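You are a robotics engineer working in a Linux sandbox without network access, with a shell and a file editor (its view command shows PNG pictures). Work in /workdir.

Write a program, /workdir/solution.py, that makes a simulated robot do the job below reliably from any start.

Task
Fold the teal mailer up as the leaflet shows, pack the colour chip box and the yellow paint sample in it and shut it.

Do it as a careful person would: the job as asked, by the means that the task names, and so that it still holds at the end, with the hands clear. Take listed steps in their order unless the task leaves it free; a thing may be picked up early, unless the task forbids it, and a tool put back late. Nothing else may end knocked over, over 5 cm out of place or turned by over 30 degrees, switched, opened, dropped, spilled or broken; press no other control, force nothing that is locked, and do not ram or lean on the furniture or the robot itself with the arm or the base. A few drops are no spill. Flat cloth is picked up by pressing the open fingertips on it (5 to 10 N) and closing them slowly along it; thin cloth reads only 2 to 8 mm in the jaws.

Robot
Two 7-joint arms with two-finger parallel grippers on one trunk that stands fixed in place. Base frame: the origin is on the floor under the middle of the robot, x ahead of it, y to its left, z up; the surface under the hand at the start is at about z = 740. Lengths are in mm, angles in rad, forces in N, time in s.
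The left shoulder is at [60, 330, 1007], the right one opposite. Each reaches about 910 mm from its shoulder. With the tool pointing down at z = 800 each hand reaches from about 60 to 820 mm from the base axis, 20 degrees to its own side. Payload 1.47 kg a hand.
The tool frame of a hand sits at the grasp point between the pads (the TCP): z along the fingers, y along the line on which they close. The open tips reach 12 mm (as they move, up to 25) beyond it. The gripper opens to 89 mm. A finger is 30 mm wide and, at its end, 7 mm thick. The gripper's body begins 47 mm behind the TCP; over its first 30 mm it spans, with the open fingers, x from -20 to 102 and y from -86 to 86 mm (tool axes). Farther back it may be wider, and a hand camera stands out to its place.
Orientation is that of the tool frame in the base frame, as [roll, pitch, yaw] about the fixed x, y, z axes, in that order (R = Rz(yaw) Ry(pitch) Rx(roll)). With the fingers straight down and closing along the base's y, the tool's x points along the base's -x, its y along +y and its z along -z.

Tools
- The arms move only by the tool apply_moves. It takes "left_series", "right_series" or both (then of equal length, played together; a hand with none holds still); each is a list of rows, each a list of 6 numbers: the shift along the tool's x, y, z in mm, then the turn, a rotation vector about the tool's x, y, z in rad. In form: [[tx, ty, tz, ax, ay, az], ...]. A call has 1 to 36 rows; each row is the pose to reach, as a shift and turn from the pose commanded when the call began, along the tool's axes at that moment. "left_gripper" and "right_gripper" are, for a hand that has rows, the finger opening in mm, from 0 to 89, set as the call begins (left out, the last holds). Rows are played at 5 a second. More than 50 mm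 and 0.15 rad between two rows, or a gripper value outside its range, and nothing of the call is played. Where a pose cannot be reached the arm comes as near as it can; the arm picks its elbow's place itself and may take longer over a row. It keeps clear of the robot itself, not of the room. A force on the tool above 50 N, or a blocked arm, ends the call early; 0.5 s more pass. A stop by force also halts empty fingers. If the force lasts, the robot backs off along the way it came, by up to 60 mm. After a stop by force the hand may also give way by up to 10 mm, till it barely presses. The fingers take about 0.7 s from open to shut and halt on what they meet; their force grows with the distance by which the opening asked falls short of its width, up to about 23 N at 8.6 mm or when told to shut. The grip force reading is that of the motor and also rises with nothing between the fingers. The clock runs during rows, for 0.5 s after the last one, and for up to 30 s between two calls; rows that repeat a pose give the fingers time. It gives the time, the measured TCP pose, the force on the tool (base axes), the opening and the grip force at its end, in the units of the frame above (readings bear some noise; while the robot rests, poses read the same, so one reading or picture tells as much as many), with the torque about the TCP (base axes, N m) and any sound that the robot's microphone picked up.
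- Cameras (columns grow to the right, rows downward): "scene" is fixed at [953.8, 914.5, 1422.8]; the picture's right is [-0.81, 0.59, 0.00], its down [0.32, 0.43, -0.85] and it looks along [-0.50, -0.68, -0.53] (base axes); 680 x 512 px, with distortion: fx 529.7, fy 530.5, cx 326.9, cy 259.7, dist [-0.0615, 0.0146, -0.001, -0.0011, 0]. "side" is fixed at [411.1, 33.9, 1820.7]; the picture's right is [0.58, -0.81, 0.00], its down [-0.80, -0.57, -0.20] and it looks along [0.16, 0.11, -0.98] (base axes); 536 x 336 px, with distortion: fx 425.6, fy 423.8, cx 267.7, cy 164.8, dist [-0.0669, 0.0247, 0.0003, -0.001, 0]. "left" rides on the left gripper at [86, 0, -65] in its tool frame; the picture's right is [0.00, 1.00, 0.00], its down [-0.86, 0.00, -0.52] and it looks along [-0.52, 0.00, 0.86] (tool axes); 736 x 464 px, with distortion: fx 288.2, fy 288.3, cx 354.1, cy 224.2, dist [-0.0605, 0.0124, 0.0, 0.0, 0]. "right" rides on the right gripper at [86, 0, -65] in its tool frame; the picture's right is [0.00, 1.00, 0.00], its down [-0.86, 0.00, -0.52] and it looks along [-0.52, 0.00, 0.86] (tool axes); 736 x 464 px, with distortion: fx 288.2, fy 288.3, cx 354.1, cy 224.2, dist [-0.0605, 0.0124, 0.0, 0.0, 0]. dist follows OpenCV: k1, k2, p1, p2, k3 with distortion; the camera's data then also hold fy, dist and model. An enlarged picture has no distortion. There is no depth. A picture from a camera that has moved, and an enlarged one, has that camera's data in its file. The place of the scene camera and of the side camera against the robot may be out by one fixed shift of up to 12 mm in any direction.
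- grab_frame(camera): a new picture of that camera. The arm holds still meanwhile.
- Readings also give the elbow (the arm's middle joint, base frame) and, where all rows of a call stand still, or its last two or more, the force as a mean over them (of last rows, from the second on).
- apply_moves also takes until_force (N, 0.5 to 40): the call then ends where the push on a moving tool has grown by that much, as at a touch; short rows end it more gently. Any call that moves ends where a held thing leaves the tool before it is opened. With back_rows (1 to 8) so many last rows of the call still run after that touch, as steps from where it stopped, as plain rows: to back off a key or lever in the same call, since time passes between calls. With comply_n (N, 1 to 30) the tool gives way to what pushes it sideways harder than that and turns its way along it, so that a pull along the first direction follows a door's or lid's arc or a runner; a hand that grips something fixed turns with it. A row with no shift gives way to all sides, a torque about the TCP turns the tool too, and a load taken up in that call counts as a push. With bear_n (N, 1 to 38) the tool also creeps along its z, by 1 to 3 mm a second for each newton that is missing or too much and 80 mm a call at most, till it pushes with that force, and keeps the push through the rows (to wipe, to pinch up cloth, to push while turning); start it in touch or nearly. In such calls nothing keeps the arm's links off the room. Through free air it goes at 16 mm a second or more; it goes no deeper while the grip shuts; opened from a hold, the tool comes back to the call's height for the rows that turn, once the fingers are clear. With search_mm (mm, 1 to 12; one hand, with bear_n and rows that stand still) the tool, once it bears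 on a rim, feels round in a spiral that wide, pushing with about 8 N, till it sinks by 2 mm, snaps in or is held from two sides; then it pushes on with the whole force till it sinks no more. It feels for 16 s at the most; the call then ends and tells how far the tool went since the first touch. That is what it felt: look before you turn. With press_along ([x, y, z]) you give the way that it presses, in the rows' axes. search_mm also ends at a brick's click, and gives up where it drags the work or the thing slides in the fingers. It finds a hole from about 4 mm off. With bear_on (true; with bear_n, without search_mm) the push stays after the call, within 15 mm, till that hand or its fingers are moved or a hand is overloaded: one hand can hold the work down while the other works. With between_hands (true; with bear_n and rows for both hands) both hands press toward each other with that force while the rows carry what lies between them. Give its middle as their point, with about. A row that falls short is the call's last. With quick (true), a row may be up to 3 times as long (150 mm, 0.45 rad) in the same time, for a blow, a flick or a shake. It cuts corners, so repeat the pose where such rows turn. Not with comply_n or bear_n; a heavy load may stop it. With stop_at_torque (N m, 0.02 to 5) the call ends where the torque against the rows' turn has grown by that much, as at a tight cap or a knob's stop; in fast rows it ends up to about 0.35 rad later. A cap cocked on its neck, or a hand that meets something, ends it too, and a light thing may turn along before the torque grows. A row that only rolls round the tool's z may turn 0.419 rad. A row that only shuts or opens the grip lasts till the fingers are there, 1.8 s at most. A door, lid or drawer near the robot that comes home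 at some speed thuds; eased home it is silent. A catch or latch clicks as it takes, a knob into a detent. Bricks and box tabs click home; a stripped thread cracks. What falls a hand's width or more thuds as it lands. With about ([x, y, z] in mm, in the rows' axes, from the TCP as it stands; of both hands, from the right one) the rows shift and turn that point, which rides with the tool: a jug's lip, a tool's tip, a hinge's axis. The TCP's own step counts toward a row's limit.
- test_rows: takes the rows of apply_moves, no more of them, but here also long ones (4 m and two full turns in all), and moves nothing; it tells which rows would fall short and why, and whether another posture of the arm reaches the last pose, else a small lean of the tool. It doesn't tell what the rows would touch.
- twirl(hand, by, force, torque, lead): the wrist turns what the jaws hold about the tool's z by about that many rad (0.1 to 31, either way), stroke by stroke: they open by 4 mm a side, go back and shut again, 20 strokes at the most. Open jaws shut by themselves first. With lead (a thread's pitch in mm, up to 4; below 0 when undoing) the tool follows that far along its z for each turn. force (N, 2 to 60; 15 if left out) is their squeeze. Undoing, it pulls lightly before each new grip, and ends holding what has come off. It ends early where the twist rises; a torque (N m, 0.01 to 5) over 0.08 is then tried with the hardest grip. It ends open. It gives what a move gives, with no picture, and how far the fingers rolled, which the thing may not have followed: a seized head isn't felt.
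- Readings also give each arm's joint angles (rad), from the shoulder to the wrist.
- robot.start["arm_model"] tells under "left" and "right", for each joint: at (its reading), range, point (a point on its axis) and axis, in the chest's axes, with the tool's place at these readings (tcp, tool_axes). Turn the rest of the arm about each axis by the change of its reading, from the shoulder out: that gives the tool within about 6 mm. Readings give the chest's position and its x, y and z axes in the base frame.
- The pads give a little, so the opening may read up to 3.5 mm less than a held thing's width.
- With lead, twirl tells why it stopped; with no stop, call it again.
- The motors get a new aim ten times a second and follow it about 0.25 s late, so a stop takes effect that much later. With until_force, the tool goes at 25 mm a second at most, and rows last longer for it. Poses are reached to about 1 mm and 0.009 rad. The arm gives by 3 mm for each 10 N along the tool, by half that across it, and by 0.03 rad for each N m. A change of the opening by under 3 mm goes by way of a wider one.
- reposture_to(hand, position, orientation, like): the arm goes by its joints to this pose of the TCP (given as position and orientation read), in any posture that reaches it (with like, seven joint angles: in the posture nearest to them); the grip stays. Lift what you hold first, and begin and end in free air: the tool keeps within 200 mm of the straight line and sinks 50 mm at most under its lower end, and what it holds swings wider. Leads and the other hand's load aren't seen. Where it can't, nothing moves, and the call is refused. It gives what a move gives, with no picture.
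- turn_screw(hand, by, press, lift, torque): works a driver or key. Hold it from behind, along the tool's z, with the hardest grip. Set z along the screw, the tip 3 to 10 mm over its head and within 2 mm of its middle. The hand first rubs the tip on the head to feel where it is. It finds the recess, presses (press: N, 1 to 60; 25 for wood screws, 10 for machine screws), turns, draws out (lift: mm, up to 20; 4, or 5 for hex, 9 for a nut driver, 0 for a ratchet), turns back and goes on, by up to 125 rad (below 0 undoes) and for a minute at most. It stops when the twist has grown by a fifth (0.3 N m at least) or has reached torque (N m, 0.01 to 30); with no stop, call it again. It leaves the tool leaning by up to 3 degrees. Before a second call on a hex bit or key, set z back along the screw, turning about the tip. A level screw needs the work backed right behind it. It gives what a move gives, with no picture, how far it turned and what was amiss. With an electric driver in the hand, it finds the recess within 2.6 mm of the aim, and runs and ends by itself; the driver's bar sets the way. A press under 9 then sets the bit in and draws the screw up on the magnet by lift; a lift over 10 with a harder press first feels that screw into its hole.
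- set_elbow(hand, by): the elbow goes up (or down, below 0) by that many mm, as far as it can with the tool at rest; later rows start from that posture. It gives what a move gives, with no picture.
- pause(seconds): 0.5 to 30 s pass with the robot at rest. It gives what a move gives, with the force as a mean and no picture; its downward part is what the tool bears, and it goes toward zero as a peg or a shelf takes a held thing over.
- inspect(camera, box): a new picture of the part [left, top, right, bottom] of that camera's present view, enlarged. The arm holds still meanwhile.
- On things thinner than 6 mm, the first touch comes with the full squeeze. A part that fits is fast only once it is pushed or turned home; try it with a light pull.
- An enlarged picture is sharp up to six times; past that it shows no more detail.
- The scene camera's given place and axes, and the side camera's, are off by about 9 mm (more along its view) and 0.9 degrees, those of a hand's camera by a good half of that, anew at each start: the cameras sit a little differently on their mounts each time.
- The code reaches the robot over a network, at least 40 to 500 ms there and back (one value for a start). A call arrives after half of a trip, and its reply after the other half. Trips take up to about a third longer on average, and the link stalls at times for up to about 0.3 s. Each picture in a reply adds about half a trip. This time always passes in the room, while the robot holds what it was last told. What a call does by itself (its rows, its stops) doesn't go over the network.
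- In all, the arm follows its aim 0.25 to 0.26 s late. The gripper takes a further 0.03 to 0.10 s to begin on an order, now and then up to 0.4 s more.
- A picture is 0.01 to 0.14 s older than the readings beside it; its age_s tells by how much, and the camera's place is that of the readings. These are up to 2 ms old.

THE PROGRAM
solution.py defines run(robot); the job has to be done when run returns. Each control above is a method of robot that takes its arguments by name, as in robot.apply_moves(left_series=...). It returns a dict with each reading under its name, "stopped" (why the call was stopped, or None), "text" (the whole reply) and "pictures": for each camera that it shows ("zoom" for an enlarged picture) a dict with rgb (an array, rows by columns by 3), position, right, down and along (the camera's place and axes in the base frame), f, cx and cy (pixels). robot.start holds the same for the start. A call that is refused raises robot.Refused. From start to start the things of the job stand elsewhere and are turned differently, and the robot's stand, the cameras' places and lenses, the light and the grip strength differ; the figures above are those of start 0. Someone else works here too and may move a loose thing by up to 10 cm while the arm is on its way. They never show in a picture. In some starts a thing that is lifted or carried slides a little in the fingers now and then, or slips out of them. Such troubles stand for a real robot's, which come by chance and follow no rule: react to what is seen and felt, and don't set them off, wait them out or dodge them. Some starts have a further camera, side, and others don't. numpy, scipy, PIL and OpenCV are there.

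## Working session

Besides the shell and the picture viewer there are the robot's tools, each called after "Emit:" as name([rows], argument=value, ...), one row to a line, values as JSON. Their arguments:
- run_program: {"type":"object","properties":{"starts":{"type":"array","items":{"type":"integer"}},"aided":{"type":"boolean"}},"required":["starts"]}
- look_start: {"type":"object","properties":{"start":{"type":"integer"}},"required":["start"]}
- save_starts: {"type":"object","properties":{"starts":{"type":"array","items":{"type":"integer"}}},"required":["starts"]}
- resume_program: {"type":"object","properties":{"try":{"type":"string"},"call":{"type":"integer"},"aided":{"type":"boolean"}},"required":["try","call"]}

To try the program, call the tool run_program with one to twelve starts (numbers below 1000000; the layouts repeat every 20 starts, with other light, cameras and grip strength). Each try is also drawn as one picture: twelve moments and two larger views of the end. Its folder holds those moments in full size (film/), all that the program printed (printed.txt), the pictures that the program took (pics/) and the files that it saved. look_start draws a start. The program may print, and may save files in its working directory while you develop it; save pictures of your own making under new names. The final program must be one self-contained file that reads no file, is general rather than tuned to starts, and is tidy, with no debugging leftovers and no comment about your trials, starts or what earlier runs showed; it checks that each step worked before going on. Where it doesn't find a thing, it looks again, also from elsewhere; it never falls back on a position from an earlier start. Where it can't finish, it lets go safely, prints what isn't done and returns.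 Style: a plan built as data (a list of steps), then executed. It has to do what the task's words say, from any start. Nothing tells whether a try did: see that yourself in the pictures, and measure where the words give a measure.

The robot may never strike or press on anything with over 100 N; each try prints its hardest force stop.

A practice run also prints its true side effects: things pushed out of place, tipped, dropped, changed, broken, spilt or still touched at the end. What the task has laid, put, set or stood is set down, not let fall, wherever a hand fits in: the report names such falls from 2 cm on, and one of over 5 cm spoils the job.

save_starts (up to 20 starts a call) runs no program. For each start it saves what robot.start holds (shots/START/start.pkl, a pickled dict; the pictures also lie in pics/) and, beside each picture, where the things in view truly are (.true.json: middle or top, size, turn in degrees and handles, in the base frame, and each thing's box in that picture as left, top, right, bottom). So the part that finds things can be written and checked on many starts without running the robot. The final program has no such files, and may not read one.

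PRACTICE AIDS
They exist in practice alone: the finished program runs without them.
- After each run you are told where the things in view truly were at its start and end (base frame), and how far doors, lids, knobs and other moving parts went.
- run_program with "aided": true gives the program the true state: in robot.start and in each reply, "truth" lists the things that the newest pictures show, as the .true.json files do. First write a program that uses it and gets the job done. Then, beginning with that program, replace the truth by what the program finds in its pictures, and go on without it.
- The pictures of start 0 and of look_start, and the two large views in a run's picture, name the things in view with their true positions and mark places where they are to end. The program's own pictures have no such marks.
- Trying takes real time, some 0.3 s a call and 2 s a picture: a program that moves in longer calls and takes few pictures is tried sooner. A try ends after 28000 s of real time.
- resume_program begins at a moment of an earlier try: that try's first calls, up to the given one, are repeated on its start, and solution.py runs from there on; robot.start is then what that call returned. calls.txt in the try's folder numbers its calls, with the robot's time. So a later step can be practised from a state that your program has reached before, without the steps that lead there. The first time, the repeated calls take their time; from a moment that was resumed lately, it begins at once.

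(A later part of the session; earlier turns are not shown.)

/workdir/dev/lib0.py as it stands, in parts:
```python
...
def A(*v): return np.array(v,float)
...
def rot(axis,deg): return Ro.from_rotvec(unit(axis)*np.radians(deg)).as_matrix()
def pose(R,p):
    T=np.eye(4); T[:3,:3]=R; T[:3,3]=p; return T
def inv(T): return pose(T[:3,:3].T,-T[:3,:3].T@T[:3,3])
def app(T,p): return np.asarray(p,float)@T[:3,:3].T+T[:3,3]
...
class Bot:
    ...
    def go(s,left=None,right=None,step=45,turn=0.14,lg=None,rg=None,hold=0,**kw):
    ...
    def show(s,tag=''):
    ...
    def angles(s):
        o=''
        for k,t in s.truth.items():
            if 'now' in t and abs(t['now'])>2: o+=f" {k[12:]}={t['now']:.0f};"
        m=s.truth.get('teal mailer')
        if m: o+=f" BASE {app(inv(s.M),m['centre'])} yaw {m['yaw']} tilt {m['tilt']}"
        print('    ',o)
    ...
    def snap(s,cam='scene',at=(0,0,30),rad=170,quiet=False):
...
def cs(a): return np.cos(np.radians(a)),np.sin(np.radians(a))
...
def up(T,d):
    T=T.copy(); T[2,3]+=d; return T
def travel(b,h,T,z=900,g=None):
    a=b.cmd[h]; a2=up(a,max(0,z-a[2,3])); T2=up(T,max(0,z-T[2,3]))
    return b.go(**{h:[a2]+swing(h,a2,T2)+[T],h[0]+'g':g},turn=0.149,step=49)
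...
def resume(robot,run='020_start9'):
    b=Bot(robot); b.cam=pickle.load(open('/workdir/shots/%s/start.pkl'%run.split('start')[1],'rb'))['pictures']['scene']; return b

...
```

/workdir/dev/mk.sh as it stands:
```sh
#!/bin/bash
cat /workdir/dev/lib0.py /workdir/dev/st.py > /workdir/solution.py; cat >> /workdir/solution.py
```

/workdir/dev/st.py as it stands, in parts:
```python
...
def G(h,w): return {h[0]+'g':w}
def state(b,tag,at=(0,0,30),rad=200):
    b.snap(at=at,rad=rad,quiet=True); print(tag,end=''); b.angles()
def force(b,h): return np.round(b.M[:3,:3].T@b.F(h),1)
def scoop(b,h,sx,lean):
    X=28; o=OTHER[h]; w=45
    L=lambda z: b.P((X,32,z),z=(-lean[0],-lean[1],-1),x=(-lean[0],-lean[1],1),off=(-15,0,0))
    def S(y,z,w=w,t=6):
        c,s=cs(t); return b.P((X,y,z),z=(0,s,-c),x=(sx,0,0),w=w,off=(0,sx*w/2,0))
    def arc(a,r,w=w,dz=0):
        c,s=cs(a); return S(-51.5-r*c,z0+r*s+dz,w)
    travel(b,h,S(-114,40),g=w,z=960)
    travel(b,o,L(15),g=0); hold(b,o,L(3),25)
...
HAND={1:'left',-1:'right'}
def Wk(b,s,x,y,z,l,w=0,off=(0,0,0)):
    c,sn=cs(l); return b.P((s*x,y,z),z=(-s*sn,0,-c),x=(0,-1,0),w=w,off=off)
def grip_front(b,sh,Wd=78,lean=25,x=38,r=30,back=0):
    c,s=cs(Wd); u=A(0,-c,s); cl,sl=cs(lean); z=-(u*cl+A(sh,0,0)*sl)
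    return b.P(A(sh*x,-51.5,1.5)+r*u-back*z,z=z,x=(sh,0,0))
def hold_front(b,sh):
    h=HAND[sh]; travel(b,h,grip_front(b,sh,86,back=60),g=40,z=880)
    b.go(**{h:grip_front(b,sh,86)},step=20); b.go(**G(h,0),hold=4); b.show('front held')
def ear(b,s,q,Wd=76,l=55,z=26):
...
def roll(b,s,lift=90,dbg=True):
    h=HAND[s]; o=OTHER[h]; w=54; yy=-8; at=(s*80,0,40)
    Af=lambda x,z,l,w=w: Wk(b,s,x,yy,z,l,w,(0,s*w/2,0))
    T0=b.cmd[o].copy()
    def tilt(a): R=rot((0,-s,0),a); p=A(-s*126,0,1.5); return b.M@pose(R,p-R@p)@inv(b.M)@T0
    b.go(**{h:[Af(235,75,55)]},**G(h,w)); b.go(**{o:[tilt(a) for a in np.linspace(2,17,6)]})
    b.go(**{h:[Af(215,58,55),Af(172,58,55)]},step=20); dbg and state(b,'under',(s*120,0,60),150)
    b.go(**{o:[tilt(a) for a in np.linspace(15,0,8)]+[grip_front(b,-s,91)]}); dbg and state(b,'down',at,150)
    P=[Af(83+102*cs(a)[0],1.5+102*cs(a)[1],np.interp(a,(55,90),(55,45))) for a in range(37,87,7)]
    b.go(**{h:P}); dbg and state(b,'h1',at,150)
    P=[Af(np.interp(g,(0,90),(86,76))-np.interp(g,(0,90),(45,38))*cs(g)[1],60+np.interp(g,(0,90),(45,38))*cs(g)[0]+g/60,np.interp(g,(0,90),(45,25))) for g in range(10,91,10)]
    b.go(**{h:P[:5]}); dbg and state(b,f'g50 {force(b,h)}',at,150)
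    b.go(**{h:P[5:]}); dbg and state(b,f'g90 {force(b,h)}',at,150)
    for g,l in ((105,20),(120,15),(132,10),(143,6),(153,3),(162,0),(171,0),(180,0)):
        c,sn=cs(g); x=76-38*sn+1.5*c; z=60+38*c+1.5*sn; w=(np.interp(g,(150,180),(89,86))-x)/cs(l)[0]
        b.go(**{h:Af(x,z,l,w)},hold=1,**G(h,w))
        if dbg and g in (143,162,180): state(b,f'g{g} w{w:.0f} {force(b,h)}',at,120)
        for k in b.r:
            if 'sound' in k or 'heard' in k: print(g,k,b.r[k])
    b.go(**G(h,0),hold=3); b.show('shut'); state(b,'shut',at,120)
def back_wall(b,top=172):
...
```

Emit:
resume_program(try="032_start9", call=66, aided=true)

```text
start 9: the program ran to its end; ended at 228 s after 40 calls; force stops 0; side effects: sample box front is still touched; picture: runs/033_start9/film.png
truly, at the start (base frame, mm): teal mailer middle [504.0, 56.0, 741.0], turned -100.0 degrees; colour chip box middle [534.0, -185.0, 748.0], turned -107.0 degrees; teal mailer inside top [508.0, 55.0, 743.0], turned -100.0 degrees; yellow paint sample middle [611.0, 310.0, 750.0], turned 91.0 degrees; teal mailer left inner wall middle [536.0, 231.0, 741.0], turned to -0.0 degrees (shut 90.0, open 0.0); teal mailer left wall top middle [531.0, 199.0, 741.0], turned to -0.0 degrees (shut 90.0, open 0.0); teal mailer left front ear middle [445.0, 171.0, 741.0], turned to -0.0 degrees (shut 90.0, open 0.0); teal mailer right inner wall middle [472.0, -119.0, 741.0], turned to -0.0 degrees (shut 90.0, open 0.0); teal mailer left outer wall middle [525.0, 167.0, 741.0], turned to -0.0 degrees (shut 90.0, open 0.0); teal mailer right wall top middle [478.0, -87.0, 741.0], turned to -0.0 degrees (shut 90.0, open 0.0); teal mailer right outer wall middle [484.0, -55.0, 741.0], turned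 to -0.0 degrees (shut 90.0, open 0.0); teal mailer right front ear middle [407.0, -30.0, 741.0], turned to -0.0 degrees (shut 90.0, open 0.0); teal mailer right back ear middle [564.0, -59.0, 741.0], turned to 0.0 degrees (shut 90.0, open 0.0); teal mailer left back ear middle [601.0, 142.0, 741.0], turned to 0.0 degrees (shut 90.0, open 0.0); teal mailer front wall middle [425.0, 71.0, 741.0], turned to 0.0 degrees (shut 90.0, open 0.0); teal mailer right lid wing middle [645.0, -65.0, 741.0], turned to 0.0 degrees (shut 90.0, open 0.0)
truly, at the end (base frame, mm): teal mailer middle [539.0, 42.0, 741.0], turned 90.0 degrees; colour chip box middle [715.0, -230.0, 748.0], turned 180.0 degrees; teal mailer inside top [535.0, 42.0, 743.0], turned 90.0 degrees; yellow paint sample middle [611.0, 310.0, 750.0], turned 91.0 degrees; teal mailer front wall middle [590.0, 41.0, 771.0], turned to 90.7 degrees (shut 90.0, open 0.0); teal mailer right front ear middle [592.0, 144.0, 770.0], turned to -4.1 degrees (shut 90.0, open 0.0); teal mailer left lid wing middle [459.0, -52.0, 847.0], turned to 0.1 degrees (shut 90.0, open 0.0); teal mailer right outer wall middle [539.0, 155.0, 742.0], turned to 0.6 degrees (shut 90.0, open 0.0); teal mailer left inner wall middle [538.0, -93.0, 784.0], turned to 1.4 degrees (shut 90.0, open 0.0); teal mailer left front ear middle [568.0, -45.0, 769.0], turned to 71.7 degrees (shut 90.0, open 0.0); teal mailer left back ear middle [500.0, -46.0, 774.0], turned to 68.9 degrees (shut 90.0, open 0.0); teal mailer lid middle [460.0, 42.0, 847.0], turned to 0.5 degrees (shut 90.0, open 0.0); teal mailer back wall middle [479.0, 42.0, 770.0], turned to 75.3 degrees (shut 90.0, open 0.0); teal mailer right wall top middle [539.0, 187.0, 742.0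], turned to 1.1 degrees (shut 90.0, open 0.0); teal mailer left outer wall middle [538.0, -71.0, 745.0], turned to 7.6 degrees (shut 90.0, open 0.0); teal mailer right back ear middle [476.0, 144.0, 767.0], turned to -11.7 degrees (shut 90.0, open 0.0)
truly, parts that move: teal mailer left inner wall turns from 90 (shut) to 0 (open) degrees: -0 at the start, -0 to 13.5 on the way, 1.4 at the end; teal mailer left wall top turns from 90 (shut) to 0 (open) degrees: -0 at the start, -0 to 154.9 on the way, 151.4 at the end; teal mailer left front ear turns from 90 (shut) to 0 (open) degrees: -0 at the start, -16.5 to 133.3 on the way, 71.7 at the end; teal mailer right inner wall turns from 90 (shut) to 0 (open) degrees: -0 at the start, -0 to 5.7 on the way, 5.7 at the end; teal mailer left outer wall turns from 90 (shut) to 0 (open) degrees: -0 at the start, -0 to 15.3 on the way, 7.6 at the end; teal mailer right wall top turns from 90 (shut) to 0 (open) degrees: -0 at the start, -0.8 to 6.7 on the way, 1.1 at the end; teal mailer right outer wall turns from 90 (shut) to 0 (open) degrees: -0 at the start, -0 to 4.5 on the way, 0.6 at the end; teal mailer right front ear turns from 90 (shut) to 0 (open) degrees: -0 at the start, -16.5 to -0 on the way, -4.1 at the end
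1] w2.7 | R tip[-250.7   -1.8  145.2] e[-0.   0.1  0.1] F[ 0.1  0.  -0.1] w0.0
ear rest      front wall=86; right front ear=-4; left back ear=69; left front ear=-4; back wall=83; right back ear=-12; BASE [1. 1. 2.] yaw 90.0 tilt 0
ear rest      front wall=86; right front ear=-4; left front ear=69; left back ear=69; back wall=82; right back ear=-12; BASE [1. 1. 2.] yaw 90.0 tilt 0
under      front wall=86; right front ear=-5; right outer wall=4; right wall top=7; back wall=82; right back ear=-12; left front ear=69; BASE [ 6.  0. 38.] yaw 90.0 tilt 17
down      left inner wall=14; front wall=88; right front ear=-4; left wall top=34; left outer wall=15; back wall=82; left front ear=70; left back ear=69; right back ear=-12; BASE [0. 0. 3.] yaw 90.0 tilt 1
h1      front wall=90; left inner wall=10; right front ear=-4; left front ear=70; left wall top=84; left back ear=69; left outer wall=11; back wall=82; right back ear=-12; BASE [1. 1. 2.] yaw 90.0 tilt 0
g50 [-0.7 -1.3  0.1]      front wall=90; right front ear=-4; left inner wall=8; left front ear=71; left back ear=69; left outer wall=9; left wall top=119; back wall=82; BASE [1. 1. 2.] yaw 89.0 tilt 0
g90 [-0.3  0.3  2. ]      left front ear=86; front wall=91; left back ear=83; right front ear=-4; left inner wall=8; left outer wall=4; left wall top=137; back wall=81; BASE [1. 1. 2.] yaw 90.0 tilt 0
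g143 w37 [-0.9  0.3 -0.4]      left front ear=92; left back ear=90; left inner wall=6; front wall=91; right front ear=-4; left outer wall=3; left wall top=149; back wall=76; BASE [1. 1. 1.] yaw 90.0 tilt 0
g162 w25 [-0.3 -0.3 -0.5]      left front ear=94; left inner wall=6; left back ear=93; front wall=91; left outer wall=4; right front ear=-4; left wall top=152; back wall=76; BASE [1. 1. 2.] yaw 90.0 tilt 0
g180 w12 [-0.1  0.4  1.5]      left front ear=94; left inner wall=6; left back ear=93; front wall=91; right front ear=-4; left wall top=154; back wall=76; right back ear=-12; BASE [1. 0. 2.] yaw 90.0 tilt 0
[shut] t=222.8 | L tip[ 36.4 -50.3  30.4] e[-1.5  0.5 -0.9] F[-2.4  0.6  1.4] w3.0 | R tip[-78.1  -7.1  24.3] e[2. 1. 2.] F[2.8 0.  2.8] w4.1
shut      left front ear=93; left back ear=93; left inner wall=6; front wall=91; right front ear=-4; left wall top=155; back wall=76; right back ear=-12; BASE [0. 1. 1.] yaw 90.0 tilt 0
['time_s: 222.8']
free      front wall=91; right front ear=-4; left front ear=72; left back ear=69; back wall=75; left outer wall=8; right back ear=-12; BASE [1. 0. 2.] yaw 90.0 tilt 0
```

```bash
cd /workdir && sed -n 76,80p runs/033_start9/calls.txt
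python3 - <<'EOF'
s=open('/workdir/dev/st.py').read()
s=s.replace("    T0=b.cmd[o].copy()\n","    T0=grip_front(b,-s,72); b.go(**{o:[grip_front(b,-s,79),T0]})\n")
s=s.replace("[tilt(a) for a in np.linspace(15,0,8)]+[grip_front(b,-s,91)]","[tilt(a) for a in np.linspace(15,0,8)]")
s=s.replace("    b.go(**{h:P}); dbg and state(b,'h1',at,150)","    b.go(**{h:P}); b.go(**{o:[grip_front(b,-s,a) for a in (78,85,92)]}); dbg and state(b,'h1',at,150)")
s=s.replace("dbg and state(b,'under',(s*120,0,60),150)","").replace("dbg and state(b,f'g50 {force(b,h)}',at,150)","")
s=s.replace("""def state(b,tag,at=(0,0,30),rad=200):
    b.snap(at=at,rad=rad,quiet=True); print(tag,end=''); b.angles()""","""def state(b,tag,at=(0,0,30),rad=200):
    b.snap(at=at,rad=rad,quiet=True); o=''
    for k in sorted(b.truth):
        t=b.truth[k]
        if 'now' in t and abs(t['now'])>4.5:
            n=k[12:].replace('left ','-').replace('right ','+')
            for a,c in (('outer wall','h1'),('wall top','h2'),('inner wall','h3'),('front ear','fe'),('back ear','be'),('front wall','FW'),('back wall','BW'),('lid wing','wing'),('tuck flap','tuck')): n=n.replace(a,c)
            o+=f" {n}={t['now']:.0f}"
    m=b.truth.get('teal mailer')
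    if m: o+=f" @{app(inv(b.M),m['centre'])} y{m['yaw']:.0f} t{m['tilt']}"
    print(tag,o)""")
open('/workdir/dev/st.py','w').write(s)
EOF
dev/mk.sh <<'EOF'
def run(robot):
    b=resume(robot); b.M=pose(rot((0,0,1),90),A(539,41,740))
    roll(b,-1)
    for d in (5,10):
        b.go(right=up(b.cmd['right'],-5),step=2,hold=5); state(b,f"down {force(b,'right')} {b.r['right_gripper_width']}",(-60,0,30),120)
    b.go(rg=30,hold=2); b.go(right=up(b.cmd['right'],80)); state(b,'free',(-60,0,30),120)
EOF
```

```text
76 178.6 s apply_moves
77 180.8 s apply_moves
78 181.4 s inspect
79 183.2 s apply_moves
80 185.4 s apply_moves
```

Emit:
resume_program(try="033_start9", call=78, aided=true)

```text
start 9: the program ran to its end; ended at 231 s after 32 calls; force stops 0; side effects: sample box front is still touched; picture: runs/034_start9/film.png
truly, at the start (base frame, mm): teal mailer middle [504.0, 56.0, 741.0], turned -100.0 degrees; colour chip box middle [534.0, -185.0, 748.0], turned -107.0 degrees; teal mailer inside top [508.0, 55.0, 743.0], turned -100.0 degrees; yellow paint sample middle [611.0, 310.0, 750.0], turned 91.0 degrees; teal mailer left inner wall middle [536.0, 231.0, 741.0], turned to -0.0 degrees (shut 90.0, open 0.0); teal mailer left wall top middle [531.0, 199.0, 741.0], turned to -0.0 degrees (shut 90.0, open 0.0); teal mailer left front ear middle [445.0, 171.0, 741.0], turned to -0.0 degrees (shut 90.0, open 0.0); teal mailer right inner wall middle [472.0, -119.0, 741.0], turned to -0.0 degrees (shut 90.0, open 0.0); teal mailer left outer wall middle [525.0, 167.0, 741.0], turned to -0.0 degrees (shut 90.0, open 0.0); teal mailer right wall top middle [478.0, -87.0, 741.0], turned to -0.0 degrees (shut 90.0, open 0.0); teal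 mailer right outer wall middle [484.0, -55.0, 741.0], turned to -0.0 degrees (shut 90.0, open 0.0); teal mailer right front ear middle [407.0, -30.0, 741.0], turned to -0.0 degrees (shut 90.0, open 0.0); teal mailer right back ear middle [564.0, -59.0, 741.0], turned to 0.0 degrees (shut 90.0, open 0.0); teal mailer left back ear middle [601.0, 142.0, 741.0], turned to 0.0 degrees (shut 90.0, open 0.0); teal mailer front wall middle [425.0, 71.0, 741.0], turned to 0.0 degrees (shut 90.0, open 0.0); teal mailer right lid wing middle [645.0, -65.0, 741.0], turned to 0.0 degrees (shut 90.0, open 0.0)
truly, at the end (base frame, mm): teal mailer middle [539.0, 42.0, 742.0], turned 90.0 degrees; colour chip box middle [715.0, -230.0, 748.0], turned 180.0 degrees; teal mailer inside top [535.0, 42.0, 743.0], turned 90.0 degrees; yellow paint sample middle [611.0, 310.0, 750.0], turned 91.0 degrees; teal mailer front wall middle [589.0, 42.0, 771.0], turned to 91.6 degrees (shut 90.0, open 0.0); teal mailer left inner wall middle [538.0, -53.0, 805.0], turned to 72.3 degrees (shut 90.0, open 0.0); teal mailer right front ear middle [591.0, 144.0, 770.0], turned to -4.1 degrees (shut 90.0, open 0.0); teal mailer left wall top middle [538.0, -79.0, 791.0], turned to 34.5 degrees (shut 90.0, open 0.0); teal mailer left lid wing middle [464.0, -51.0, 848.0], turned to 0.1 degrees (shut 90.0, open 0.0); teal mailer left front ear middle [567.0, -39.0, 769.0], turned to 87.5 degrees (shut 90.0, open 0.0); teal mailer left back ear middle [503.0, -43.0, 774.0], turned to 76.5 degrees (shut 90.0, open 0.0); teal mailer left outer wall middle [539.0, -60.0, 765.0], turned to 50.4 degrees (shut 90.0, open 0.0); teal mailer right outer wall middle [539.0, 155.0, 742.0], turned to 0.8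 degrees (shut 90.0, open 0.0); teal mailer lid middle [464.0, 42.0, 848.0], turned to 0.5 degrees (shut 90.0, open 0.0); teal mailer back wall middle [481.0, 42.0, 770.0], turned to 77.8 degrees (shut 90.0, open 0.0); teal mailer right wall top middle [539.0, 188.0, 743.0], turned to 1.3 degrees (shut 90.0, open 0.0)
truly, parts that move: teal mailer left inner wall turns from 90 (shut) to 0 (open) degrees: -0 at the start, -0 to 122.8 on the way, 72.3 at the end; teal mailer left wall top turns from 90 (shut) to 0 (open) degrees: -0 at the start, -0 to 68 on the way, 34.5 at the end; teal mailer left front ear turns from 90 (shut) to 0 (open) degrees: -0 at the start, -3.7 to 134.6 on the way, 87.5 at the end; teal mailer right inner wall turns from 90 (shut) to 0 (open) degrees: -0 at the start, -0 to 4.1 on the way, 4.1 at the end; teal mailer left outer wall turns from 90 (shut) to 0 (open) degrees: -0 at the start, -0 to 90.5 on the way, 50.4 at the end; teal mailer right wall top turns from 90 (shut) to 0 (open) degrees: -0 at the start, -0.4 to 4.7 on the way, 1.3 at the end; teal mailer right outer wall turns from 90 (shut) to 0 (open) degrees: -0 at the start, -0 to 6.5 on the way, 0.8 at the end; teal mailer right front ear turns from 90 (shut) to 0 (open) degrees: -0 at the start, -5.4 to -0 on the way, -4.1 at the end
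down  BW=80 FW=74 -be=69 -fe=69 -h3=6 -h1=32 -h2=7 +be=-12 @[ 1. -1.  5.] y90 t2
h1  BW=73 FW=92 -be=87 -fe=89 -h1=84 -h2=5 +be=-12 @[1. 0. 2.] y90 t0
g90 [-0.4  0.4  2.1]  BW=74 FW=92 -be=96 -fe=90 -h3=31 -h1=90 -h2=64 @[1. 0. 2.] y90 t0
g143 w37 [2.1 0.3 1.6]  BW=74 FW=92 -be=89 -fe=89 -h3=83 -h1=88 -h2=61 @[0. 0. 2.] y90 t0
g162 w25 [3.2 1.  3.6]  BW=74 FW=92 -be=89 -fe=89 -h3=102 -h1=89 -h2=55 +be=-12 @[0. 0. 2.] y90 t0
g180 w12 [3.9 0.1 3.7]  BW=75 FW=92 -be=89 -fe=90 -h3=116 -h1=90 -h2=53 +be=-12 @[-1.  1.  2.] y90 t0
[shut] t=218.5 | L tip[ 37.8 -50.3  30.9] e[-0.2  0.2 -0.4] F[-3.   0.2 -0.5] w3.0 | R tip[-79.4  -8.2  21.8] e[ 0.9 -0.3 -0.3] F[ 2.4 -0.   2.5] w9.6
shut  BW=76 FW=92 -be=90 -fe=90 -h3=123 -h1=90 -h2=56 +be=-12 @[0. 0. 2.] y90 t0
down [0.4 1.7 8.9] 9.1  BW=76 FW=92 -be=90 -fe=90 -h3=122 -h1=90 -h2=57 +be=-12 @[1. 0. 2.] y90 t0
down [-2.6  6.1 18.2] 9.1  BW=77 FW=92 -be=90 -fe=90 -h3=122 -h1=90 -h2=58 +be=-12 @[1. 0. 2.] y90 t0
free  BW=78 FW=92 -be=76 -fe=88 -h3=72 -h1=50 -h2=34 @[1. 0. 2.] y90 t0
```

```bash
cd /workdir && tail -9 runs/034_start9/calls.txt | tr '\n' ';'
cat >> dev/st.py <<'EOF'
def swipe(b,s,q,hx,hy,z,top,l=55,e=38,tag='ear'):
    h=HAND[s]
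    E=lambda dx,dy,dz=0: Wk(b,s,hx+3+dx,q*(hy+dy+15),z+dz,l)
    C=lambda a: (e*cs(a)[0],-e*cs(a)[1]-31.5)
    b.go(**{h:[E(75,24,25),E(36,24)]},step=30)
    b.go(**{h:[E(*p) for p in ((36,2),(35,-10),(29,-25),(17,-38),(8,-52),(1,-60),(-8,-63))]+[E(*C(a)) for a in range(120,136,5)]},step=10,hold=1)
    for a in range(145,top+1,10):
        b.go(**{h:[E(*C(a-5)),E(*C(a))]},hold=1); state(b,f'{tag} {a} {force(b,h)}',(s*60,20,z),120)
    b.go(**{h:[E(*C(a)) for a in range(top,99,-15)]+[E(45,-63),E(75,-63,25)]},step=20); state(b,tag+' rest',(s*60,20,z),120)
EOF
dev/mk.sh <<'EOF'
def run(robot):
    b=resume(robot); b.M=pose(rot((0,0,1),90),A(539,41,740))
    b.go(lg=30,hold=2); b.go(left=grip_front(b,1,90,back=70)); state(b,'let go')
    travel(b,'left',Wk(b,1,200,-40,120,55),g=0,z=0)
    swipe(b,1,1,79.7,51.5+22/4.3,22,175)
    swipe(b,1,-1,79.7,53,22,175)
EOF
```

```text
102 218.5 s apply_moves;103 219.0 s inspect;104 221.8 s apply_moves;105 222.3 s inspect;106 225.2 s apply_moves;107 225.7 s inspect;108 228.8 s apply_moves;109 230.5 s apply_moves;110 231.0 s inspect;
```

Emit:
resume_program(try="034_start9", call=103, aided=true)

```text
start 9: the program ran to its end; ended at 270 s after 28 calls; force stops 0; side effects: sample box left side is still touched; sample box left inner is still touched; picture: runs/035_start9/film.png
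truly, at the start (base frame, mm): teal mailer middle [504.0, 56.0, 741.0], turned -100.0 degrees; colour chip box middle [534.0, -185.0, 748.0], turned -107.0 degrees; teal mailer inside top [508.0, 55.0, 743.0], turned -100.0 degrees; yellow paint sample middle [611.0, 310.0, 750.0], turned 91.0 degrees; teal mailer left inner wall middle [536.0, 231.0, 741.0], turned to -0.0 degrees (shut 90.0, open 0.0); teal mailer left wall top middle [531.0, 199.0, 741.0], turned to -0.0 degrees (shut 90.0, open 0.0); teal mailer left front ear middle [445.0, 171.0, 741.0], turned to -0.0 degrees (shut 90.0, open 0.0); teal mailer right inner wall middle [472.0, -119.0, 741.0], turned to -0.0 degrees (shut 90.0, open 0.0); teal mailer left outer wall middle [525.0, 167.0, 741.0], turned to -0.0 degrees (shut 90.0, open 0.0); teal mailer right wall top middle [478.0, -87.0, 741.0], turned to -0.0 degrees (shut 90.0, open 0.0); teal mailer right outer wall middle [484.0, -55.0, 741.0], turned to -0.0 degrees (shut 90.0, open 0.0); teal mailer right front ear middle [407.0, -30.0, 741.0], turned to -0.0 degrees (shut 90.0, open 0.0); teal mailer right back ear middle [564.0, -59.0, 741.0], turned to 0.0 degrees (shut 90.0, open 0.0); teal mailer left back ear middle [601.0, 142.0, 741.0], turned to 0.0 degrees (shut 90.0, open 0.0); teal mailer front wall middle [425.0, 71.0, 741.0], turned to 0.0 degrees (shut 90.0, open 0.0); teal mailer right lid wing middle [645.0, -65.0, 741.0], turned to 0.0 degrees (shut 90.0, open 0.0)
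truly, at the end (base frame, mm): teal mailer middle [538.0, 41.0, 742.0], turned 90.0 degrees; colour chip box middle [715.0, -230.0, 748.0], turned 180.0 degrees; teal mailer inside top [534.0, 41.0, 743.0], turned 90.0 degrees; yellow paint sample middle [611.0, 310.0, 750.0], turned 91.0 degrees; teal mailer left inner wall middle [538.0, -36.0, 775.0], turned to 119.1 degrees (shut 90.0, open 0.0); teal mailer left outer wall middle [538.0, -42.0, 771.0], turned to 90.4 degrees (shut 90.0, open 0.0); teal mailer left wall top middle [538.0, -39.0, 802.0], turned to 60.5 degrees (shut 90.0, open 0.0); teal mailer left front ear middle [566.0, -39.0, 769.0], turned to 89.9 degrees (shut 90.0, open 0.0); teal mailer left back ear middle [504.0, -39.0, 773.0], turned to 89.9 degrees (shut 90.0, open 0.0); teal mailer right inner wall middle [537.0, 219.0, 744.0], turned to 1.2 degrees (shut 90.0, open 0.0); teal mailer right wall top middle [537.0, 187.0, 742.0], turned to 1.2 degrees (shut 90.0, open 0.0); teal mailer right outer wall middle [537.0, 154.0, 742.0], turned to 0.7 degrees (shut 90.0, open 0.0); teal mailer front wall middle [588.0, 41.0, 771.0], turned to 91.3 degrees (shut 90.0, open 0.0); teal mailer left lid wing middle [468.0, -53.0, 849.0], turned to 0.1 degrees (shut 90.0, open 0.0); teal mailer back wall middle [481.0, 41.0, 771.0], turned to 80.0 degrees (shut 90.0, open 0.0); teal mailer right back ear middle [503.0, 125.0, 773.0], turned to 79.1 degrees (shut 90.0, open 0.0)
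truly, parts that move: teal mailer left inner wall turns from 90 (shut) to 0 (open) degrees: -0 at the start, -0 to 122.9 on the way, 119.1 at the end; teal mailer left wall top turns from 90 (shut) to 0 (open) degrees: -0 at the start, -0 to 68.5 on the way, 60.5 at the end; teal mailer left front ear turns from 90 (shut) to 0 (open) degrees: -0 at the start, -0 to 90 on the way, 89.9 at the end; teal mailer right inner wall turns from 90 (shut) to 0 (open) degrees: -0 at the start, -0 to 4.1 on the way, 1.2 at the end; teal mailer left outer wall turns from 90 (shut) to 0 (open) degrees: -0 at the start, -0 to 90.5 on the way, 90.4 at the end; teal mailer right wall top turns from 90 (shut) to 0 (open) degrees: -0 at the start, -0.4 to 4.7 on the way, 1.2 at the end; teal mailer right outer wall turns from 90 (shut) to 0 (open) degrees: -0 at the start, -0 to 6.5 on the way, 0.7 at the end; teal mailer right front ear turns from 90 (shut) to 0 (open) degrees: -0 at the start, -5.4 to 172 on the way, 172 at the end
let go  BW=77 FW=92 -be=90 -fe=90 -h3=122 -h1=90 -h2=57 @[0. 1. 2.] y90 t0
ear 145 [-0.4 -0.2 -0.3]  BW=79 FW=92 -be=90 -fe=90 -h3=120 -h1=90 -h2=59 +be=143 @[0. 2. 2.] y90 t0
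ear 155 [ 0.1 -1.  -0.4]  BW=79 FW=92 -be=90 -fe=90 -h3=120 -h1=90 -h2=60 +be=152 @[0. 2. 2.] y90 t0
ear 165 [-0.4 -0.5 -0.3]  BW=79 FW=92 -be=90 -fe=90 -h3=120 -h1=90 -h2=60 +be=162 @[0. 2. 2.] y90 t0
ear 175 [-0.8 -1.8  0. ]  BW=80 FW=92 -be=90 -fe=90 -h3=120 -h1=90 -h2=60 +be=172 @[0. 2. 2.] y91 t0
ear rest  BW=80 FW=92 -be=90 -fe=90 -h3=120 -h1=90 -h2=60 @[0. 1. 2.] y90 t0
ear 145 [ 0.3  1.3 -0.6]  BW=80 FW=91 -be=90 -fe=90 -h3=119 -h1=90 -h2=60 +be=99 +fe=149 @[0. 1. 1.] y90 t0
ear 155 [1.  1.  0.1]  BW=80 FW=91 -be=90 -fe=90 -h3=119 -h1=90 -h2=60 +be=99 +fe=159 @[0. 1. 2.] y90 t0
ear 165 [ 0.1  0.6 -0.6]  BW=80 FW=91 -be=90 -fe=90 -h3=119 -h1=90 -h2=60 +be=99 +fe=169 @[0. 1. 2.] y90 t0
ear 175 [0.1 3.7 1.3]  BW=80 FW=91 -be=90 -fe=90 -h3=119 -h1=90 -h2=60 +be=99 +fe=172 @[-1. -2.  2.] y89 t0
ear rest  BW=80 FW=91 -be=90 -fe=90 -h3=119 -h1=90 -h2=60 +be=79 @[0. 1. 2.] y90 t0
```

```bash
cd /workdir
cat >> dev/st.py <<'EOF'
def swipe(b,s,q,hx,hy,z,top,l=55,e=36,tag='ear'):
    h=HAND[s]
    E=lambda dx,dy,dz=0: Wk(b,s,hx+3+dx,q*(hy+dy+15),z+dz,l)
    C=lambda a: (e*cs(a)[0],-e*cs(a)[1]-31.5)
    b.go(**{h:[E(75,24,25),E(36,24)]},step=30)
    b.go(**{h:[E(*p) for p in ((36,2),(35,-10),(29,-25),(17,-38),(8,-52),(1,-60),(-8,-63))]+[E(*C(a)) for a in np.linspace(120,top,6)]},step=12,hold=1)
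    state(b,f'{tag} {force(b,h)}',(s*60,20,z),120)
    b.go(**{h:[E(*C(a)) for a in np.linspace(top,105,5)]+[E(45,-63),E(75,-63,25)]},step=20)
def ears(b,s,top=163):
    h=HAND[s]
    swipe(b,s,1,79.7,52.5,20,top); swipe(b,s,-1,79.7,51.5,20,top)
    b.go(**{h:[Wk(b,s,120,0,22,55),Wk(b,s,68,0,22,55),Wk(b,s,120,0,22,55),Wk(b,s,165,0,60,55)]},step=15); state(b,'ears',(s*60,20,30),120)
    b.go(**{h:[Wk(b,s,165,105,95,55),Wk(b,s,102,105,95,55)]},step=30)
    b.go(**{h:[Wk(b,s,102,52,95,55),Wk(b,s,102,80,95,55),Wk(b,s,165,80,95,55)]},step=12); state(b,'upright',(s*60,20,30),120)
EOF
python3 - <<'EOF'
s=open('/workdir/dev/st.py').read()
s=s.replace("    T0=grip_front(b,-s,72); b.go(**{o:[grip_front(b,-s,79),T0]})\n","    T0=b.cmd[o].copy()\n")
s=s.replace(" b.go(**{o:[grip_front(b,-s,a) for a in (78,85,92)]});","")
s=s.replace("b.go(**G(h,0),hold=4); b.show('front held')","b.go(**G(h,0),hold=4); b.go(**{h:grip_front(b,sh,90)})")
s=s.replace("""        for k in b.r:
            if 'sound' in k or 'heard' in k: print(g,k,b.r[k])
""","")
open('/workdir/dev/st.py','w').write(s)
EOF
dev/mk.sh <<'EOF'
def run(robot):
    b=resume(robot); b.M=pose(rot((0,0,1),90),A(539,41,740))
    hold_front(b,1)
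    b.go(right=[Wk(b,-1,190,0,120,55)],rg=0)
    ears(b,-1)
    roll(b,-1)
    b.go(right=up(b.cmd['right'],-6),step=2,hold=5); state(b,f"down {force(b,'right')} {b.r['right_gripper_width']}",(-60,0,30),120)
    b.go(rg=30,hold=2); b.go(right=up(b.cmd['right'],80)); state(b,'free',(-60,0,30),120)
EOF
```

```text
(no output)
```

Emit:
resume_program(try="032_start9", call=66, aided=true)

```text
start 9: the program ran to its end; ended at 242 s after 46 calls; force stops 0; side effects: sample box front is still touched; picture: runs/036_start9/film.png
truly, at the start (base frame, mm): teal mailer middle [504.0, 56.0, 741.0], turned -100.0 degrees; colour chip box middle [534.0, -185.0, 748.0], turned -107.0 degrees; teal mailer inside top [508.0, 55.0, 743.0], turned -100.0 degrees; yellow paint sample middle [611.0, 310.0, 750.0], turned 91.0 degrees; teal mailer left inner wall middle [536.0, 231.0, 741.0], turned to -0.0 degrees (shut 90.0, open 0.0); teal mailer left wall top middle [531.0, 199.0, 741.0], turned to -0.0 degrees (shut 90.0, open 0.0); teal mailer left front ear middle [445.0, 171.0, 741.0], turned to -0.0 degrees (shut 90.0, open 0.0); teal mailer right inner wall middle [472.0, -119.0, 741.0], turned to -0.0 degrees (shut 90.0, open 0.0); teal mailer left outer wall middle [525.0, 167.0, 741.0], turned to -0.0 degrees (shut 90.0, open 0.0); teal mailer right wall top middle [478.0, -87.0, 741.0], turned to -0.0 degrees (shut 90.0, open 0.0); teal mailer right outer wall middle [484.0, -55.0, 741.0], turned to -0.0 degrees (shut 90.0, open 0.0); teal mailer right front ear middle [407.0, -30.0, 741.0], turned to -0.0 degrees (shut 90.0, open 0.0); teal mailer right back ear middle [564.0, -59.0, 741.0], turned to 0.0 degrees (shut 90.0, open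 0.0); teal mailer left back ear middle [601.0, 142.0, 741.0], turned to 0.0 degrees (shut 90.0, open 0.0); teal mailer front wall middle [425.0, 71.0, 741.0], turned to 0.0 degrees (shut 90.0, open 0.0); teal mailer right lid wing middle [645.0, -65.0, 741.0], turned to 0.0 degrees (shut 90.0, open 0.0)
truly, at the end (base frame, mm): teal mailer middle [538.0, 42.0, 742.0], turned 90.0 degrees; colour chip box middle [715.0, -230.0, 748.0], turned 180.0 degrees; teal mailer inside top [534.0, 42.0, 743.0], turned 90.0 degrees; yellow paint sample middle [611.0, 310.0, 750.0], turned 91.0 degrees; teal mailer front wall middle [590.0, 42.0, 771.0], turned to 89.7 degrees (shut 90.0, open 0.0); teal mailer right front ear middle [592.0, 144.0, 770.0], turned to -3.6 degrees (shut 90.0, open 0.0); teal mailer left wall top middle [538.0, -38.0, 801.0], turned to 80.4 degrees (shut 90.0, open 0.0); teal mailer left lid wing middle [480.0, -51.0, 850.0], turned to 1.3 degrees (shut 90.0, open 0.0); teal mailer left inner wall middle [538.0, -35.0, 773.0], turned to 98.8 degrees (shut 90.0, open 0.0); teal mailer left outer wall middle [538.0, -42.0, 771.0], turned to 89.6 degrees (shut 90.0, open 0.0); teal mailer left front ear middle [567.0, -38.0, 770.0], turned to 89.4 degrees (shut 90.0, open 0.0); teal mailer left back ear middle [507.0, -38.0, 771.0], turned to 89.4 degrees (shut 90.0, open 0.0); teal mailer right outer wall middle [539.0, 155.0, 742.0], turned to 0.8 degrees (shut 90.0, open 0.0); teal mailer lid middle [480.0, 42.0, 850.0], turned to 1.0 degrees (shut 90.0, open 0.0); teal mailer back wall middle [485.0, 42.0, 771.0], turned to 85.9 degrees (shut 90.0, open 0.0); teal mailer right wall top middle [539.0, 188.0, 742.0], turned to 1.3 degrees (shut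 90.0, open 0.0)
truly, parts that move: teal mailer left inner wall turns from 90 (shut) to 0 (open) degrees: -0 at the start, -0 to 98.8 on the way, 98.8 at the end; teal mailer left wall top turns from 90 (shut) to 0 (open) degrees: -0 at the start, -0 to 98 on the way, 80.4 at the end; teal mailer left front ear turns from 90 (shut) to 0 (open) degrees: -0 at the start, -3.7 to 161 on the way, 89.4 at the end; teal mailer right inner wall turns from 90 (shut) to 0 (open) degrees: -0 at the start, -0 to 4.9 on the way, 4.9 at the end; teal mailer left outer wall turns from 90 (shut) to 0 (open) degrees: -0 at the start, -0 to 90.4 on the way, 89.6 at the end; teal mailer right wall top turns from 90 (shut) to 0 (open) degrees: -0 at the start, -0.4 to 8.5 on the way, 1.3 at the end; teal mailer right outer wall turns from 90 (shut) to 0 (open) degrees: -0 at the start, -0 to 3 on the way, 0.8 at the end; teal mailer right front ear turns from 90 (shut) to 0 (open) degrees: -0 at the start, -3.7 to -0 on the way, -3.6 at the end
ear [-1.1 -0.4  1.1]  BW=80 FW=90 -be=156 @[1. 1. 2.] y90 t0
ear [ 0.3  0.7 -0.6]  BW=78 FW=90 -be=85 -fe=161 +be=-12 @[1. 0. 2.] y90 t0
ears  BW=77 FW=90 -be=85 -fe=88 +be=-12 @[1. 1. 2.] y90 t0
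upright  BW=87 FW=90 -be=85 -fe=88 +be=-12 @[0. 1. 2.] y90 t0
down  BW=85 FW=90 -be=85 -fe=88 -h3=6 -h1=34 -h2=6 +be=-12 @[1. 1. 2.] y90 t0
h1  BW=85 FW=90 -be=88 -fe=89 -h3=5 -h1=84 -h2=6 +be=-12 @[1. 1. 2.] y90 t0
g90 [ 0.5 -0.3  1.5]  BW=85 FW=90 -be=90 -fe=90 -h3=12 -h1=90 -h2=78 @[1. 1. 1.] y90 t0
g143 w37 [ 1.1 -0.5  2.2]  BW=86 FW=90 -be=89 -fe=89 -h3=43 -h1=88 -h2=98 @[0. 1. 1.] y90 t0
g162 w25 [ 2.1 -1.1  0.3]  BW=86 FW=90 -be=90 -fe=89 -h3=61 -h1=89 -h2=98 @[0. 1. 2.] y90 t0
g180 w12 [ 4.9 -1.3  1.5]  BW=86 FW=90 -be=89 -fe=89 -h3=74 -h1=89 -h2=90 @[-1.  1.  1.] y90 t0
[shut] t=233.0 | L tip[ 35.7 -50.9  31. ] e[-2.3  0.5 -0.3] F[-3.6 -0.4  0.4] w3.2 | R tip[-77.3  -7.7  24.6] e[2.6 0.3 2.7] F[4.1 0.2 2.8] w18.8
shut  BW=86 FW=90 -be=89 -fe=89 -h3=79 -h1=89 -h2=86 @[-1.  1.  1.] y90 t0
down [ 0.5  5.  13.1] 16.9  BW=86 FW=90 -be=89 -fe=89 -h3=86 -h1=89 -h2=82 @[-1.  0.  1.] y90 t0
  NOTE: heard: click
free  BW=86 FW=90 -be=89 -fe=89 -h3=99 -h1=90 -h2=80 @[1. 1. 1.] y90 t0
```

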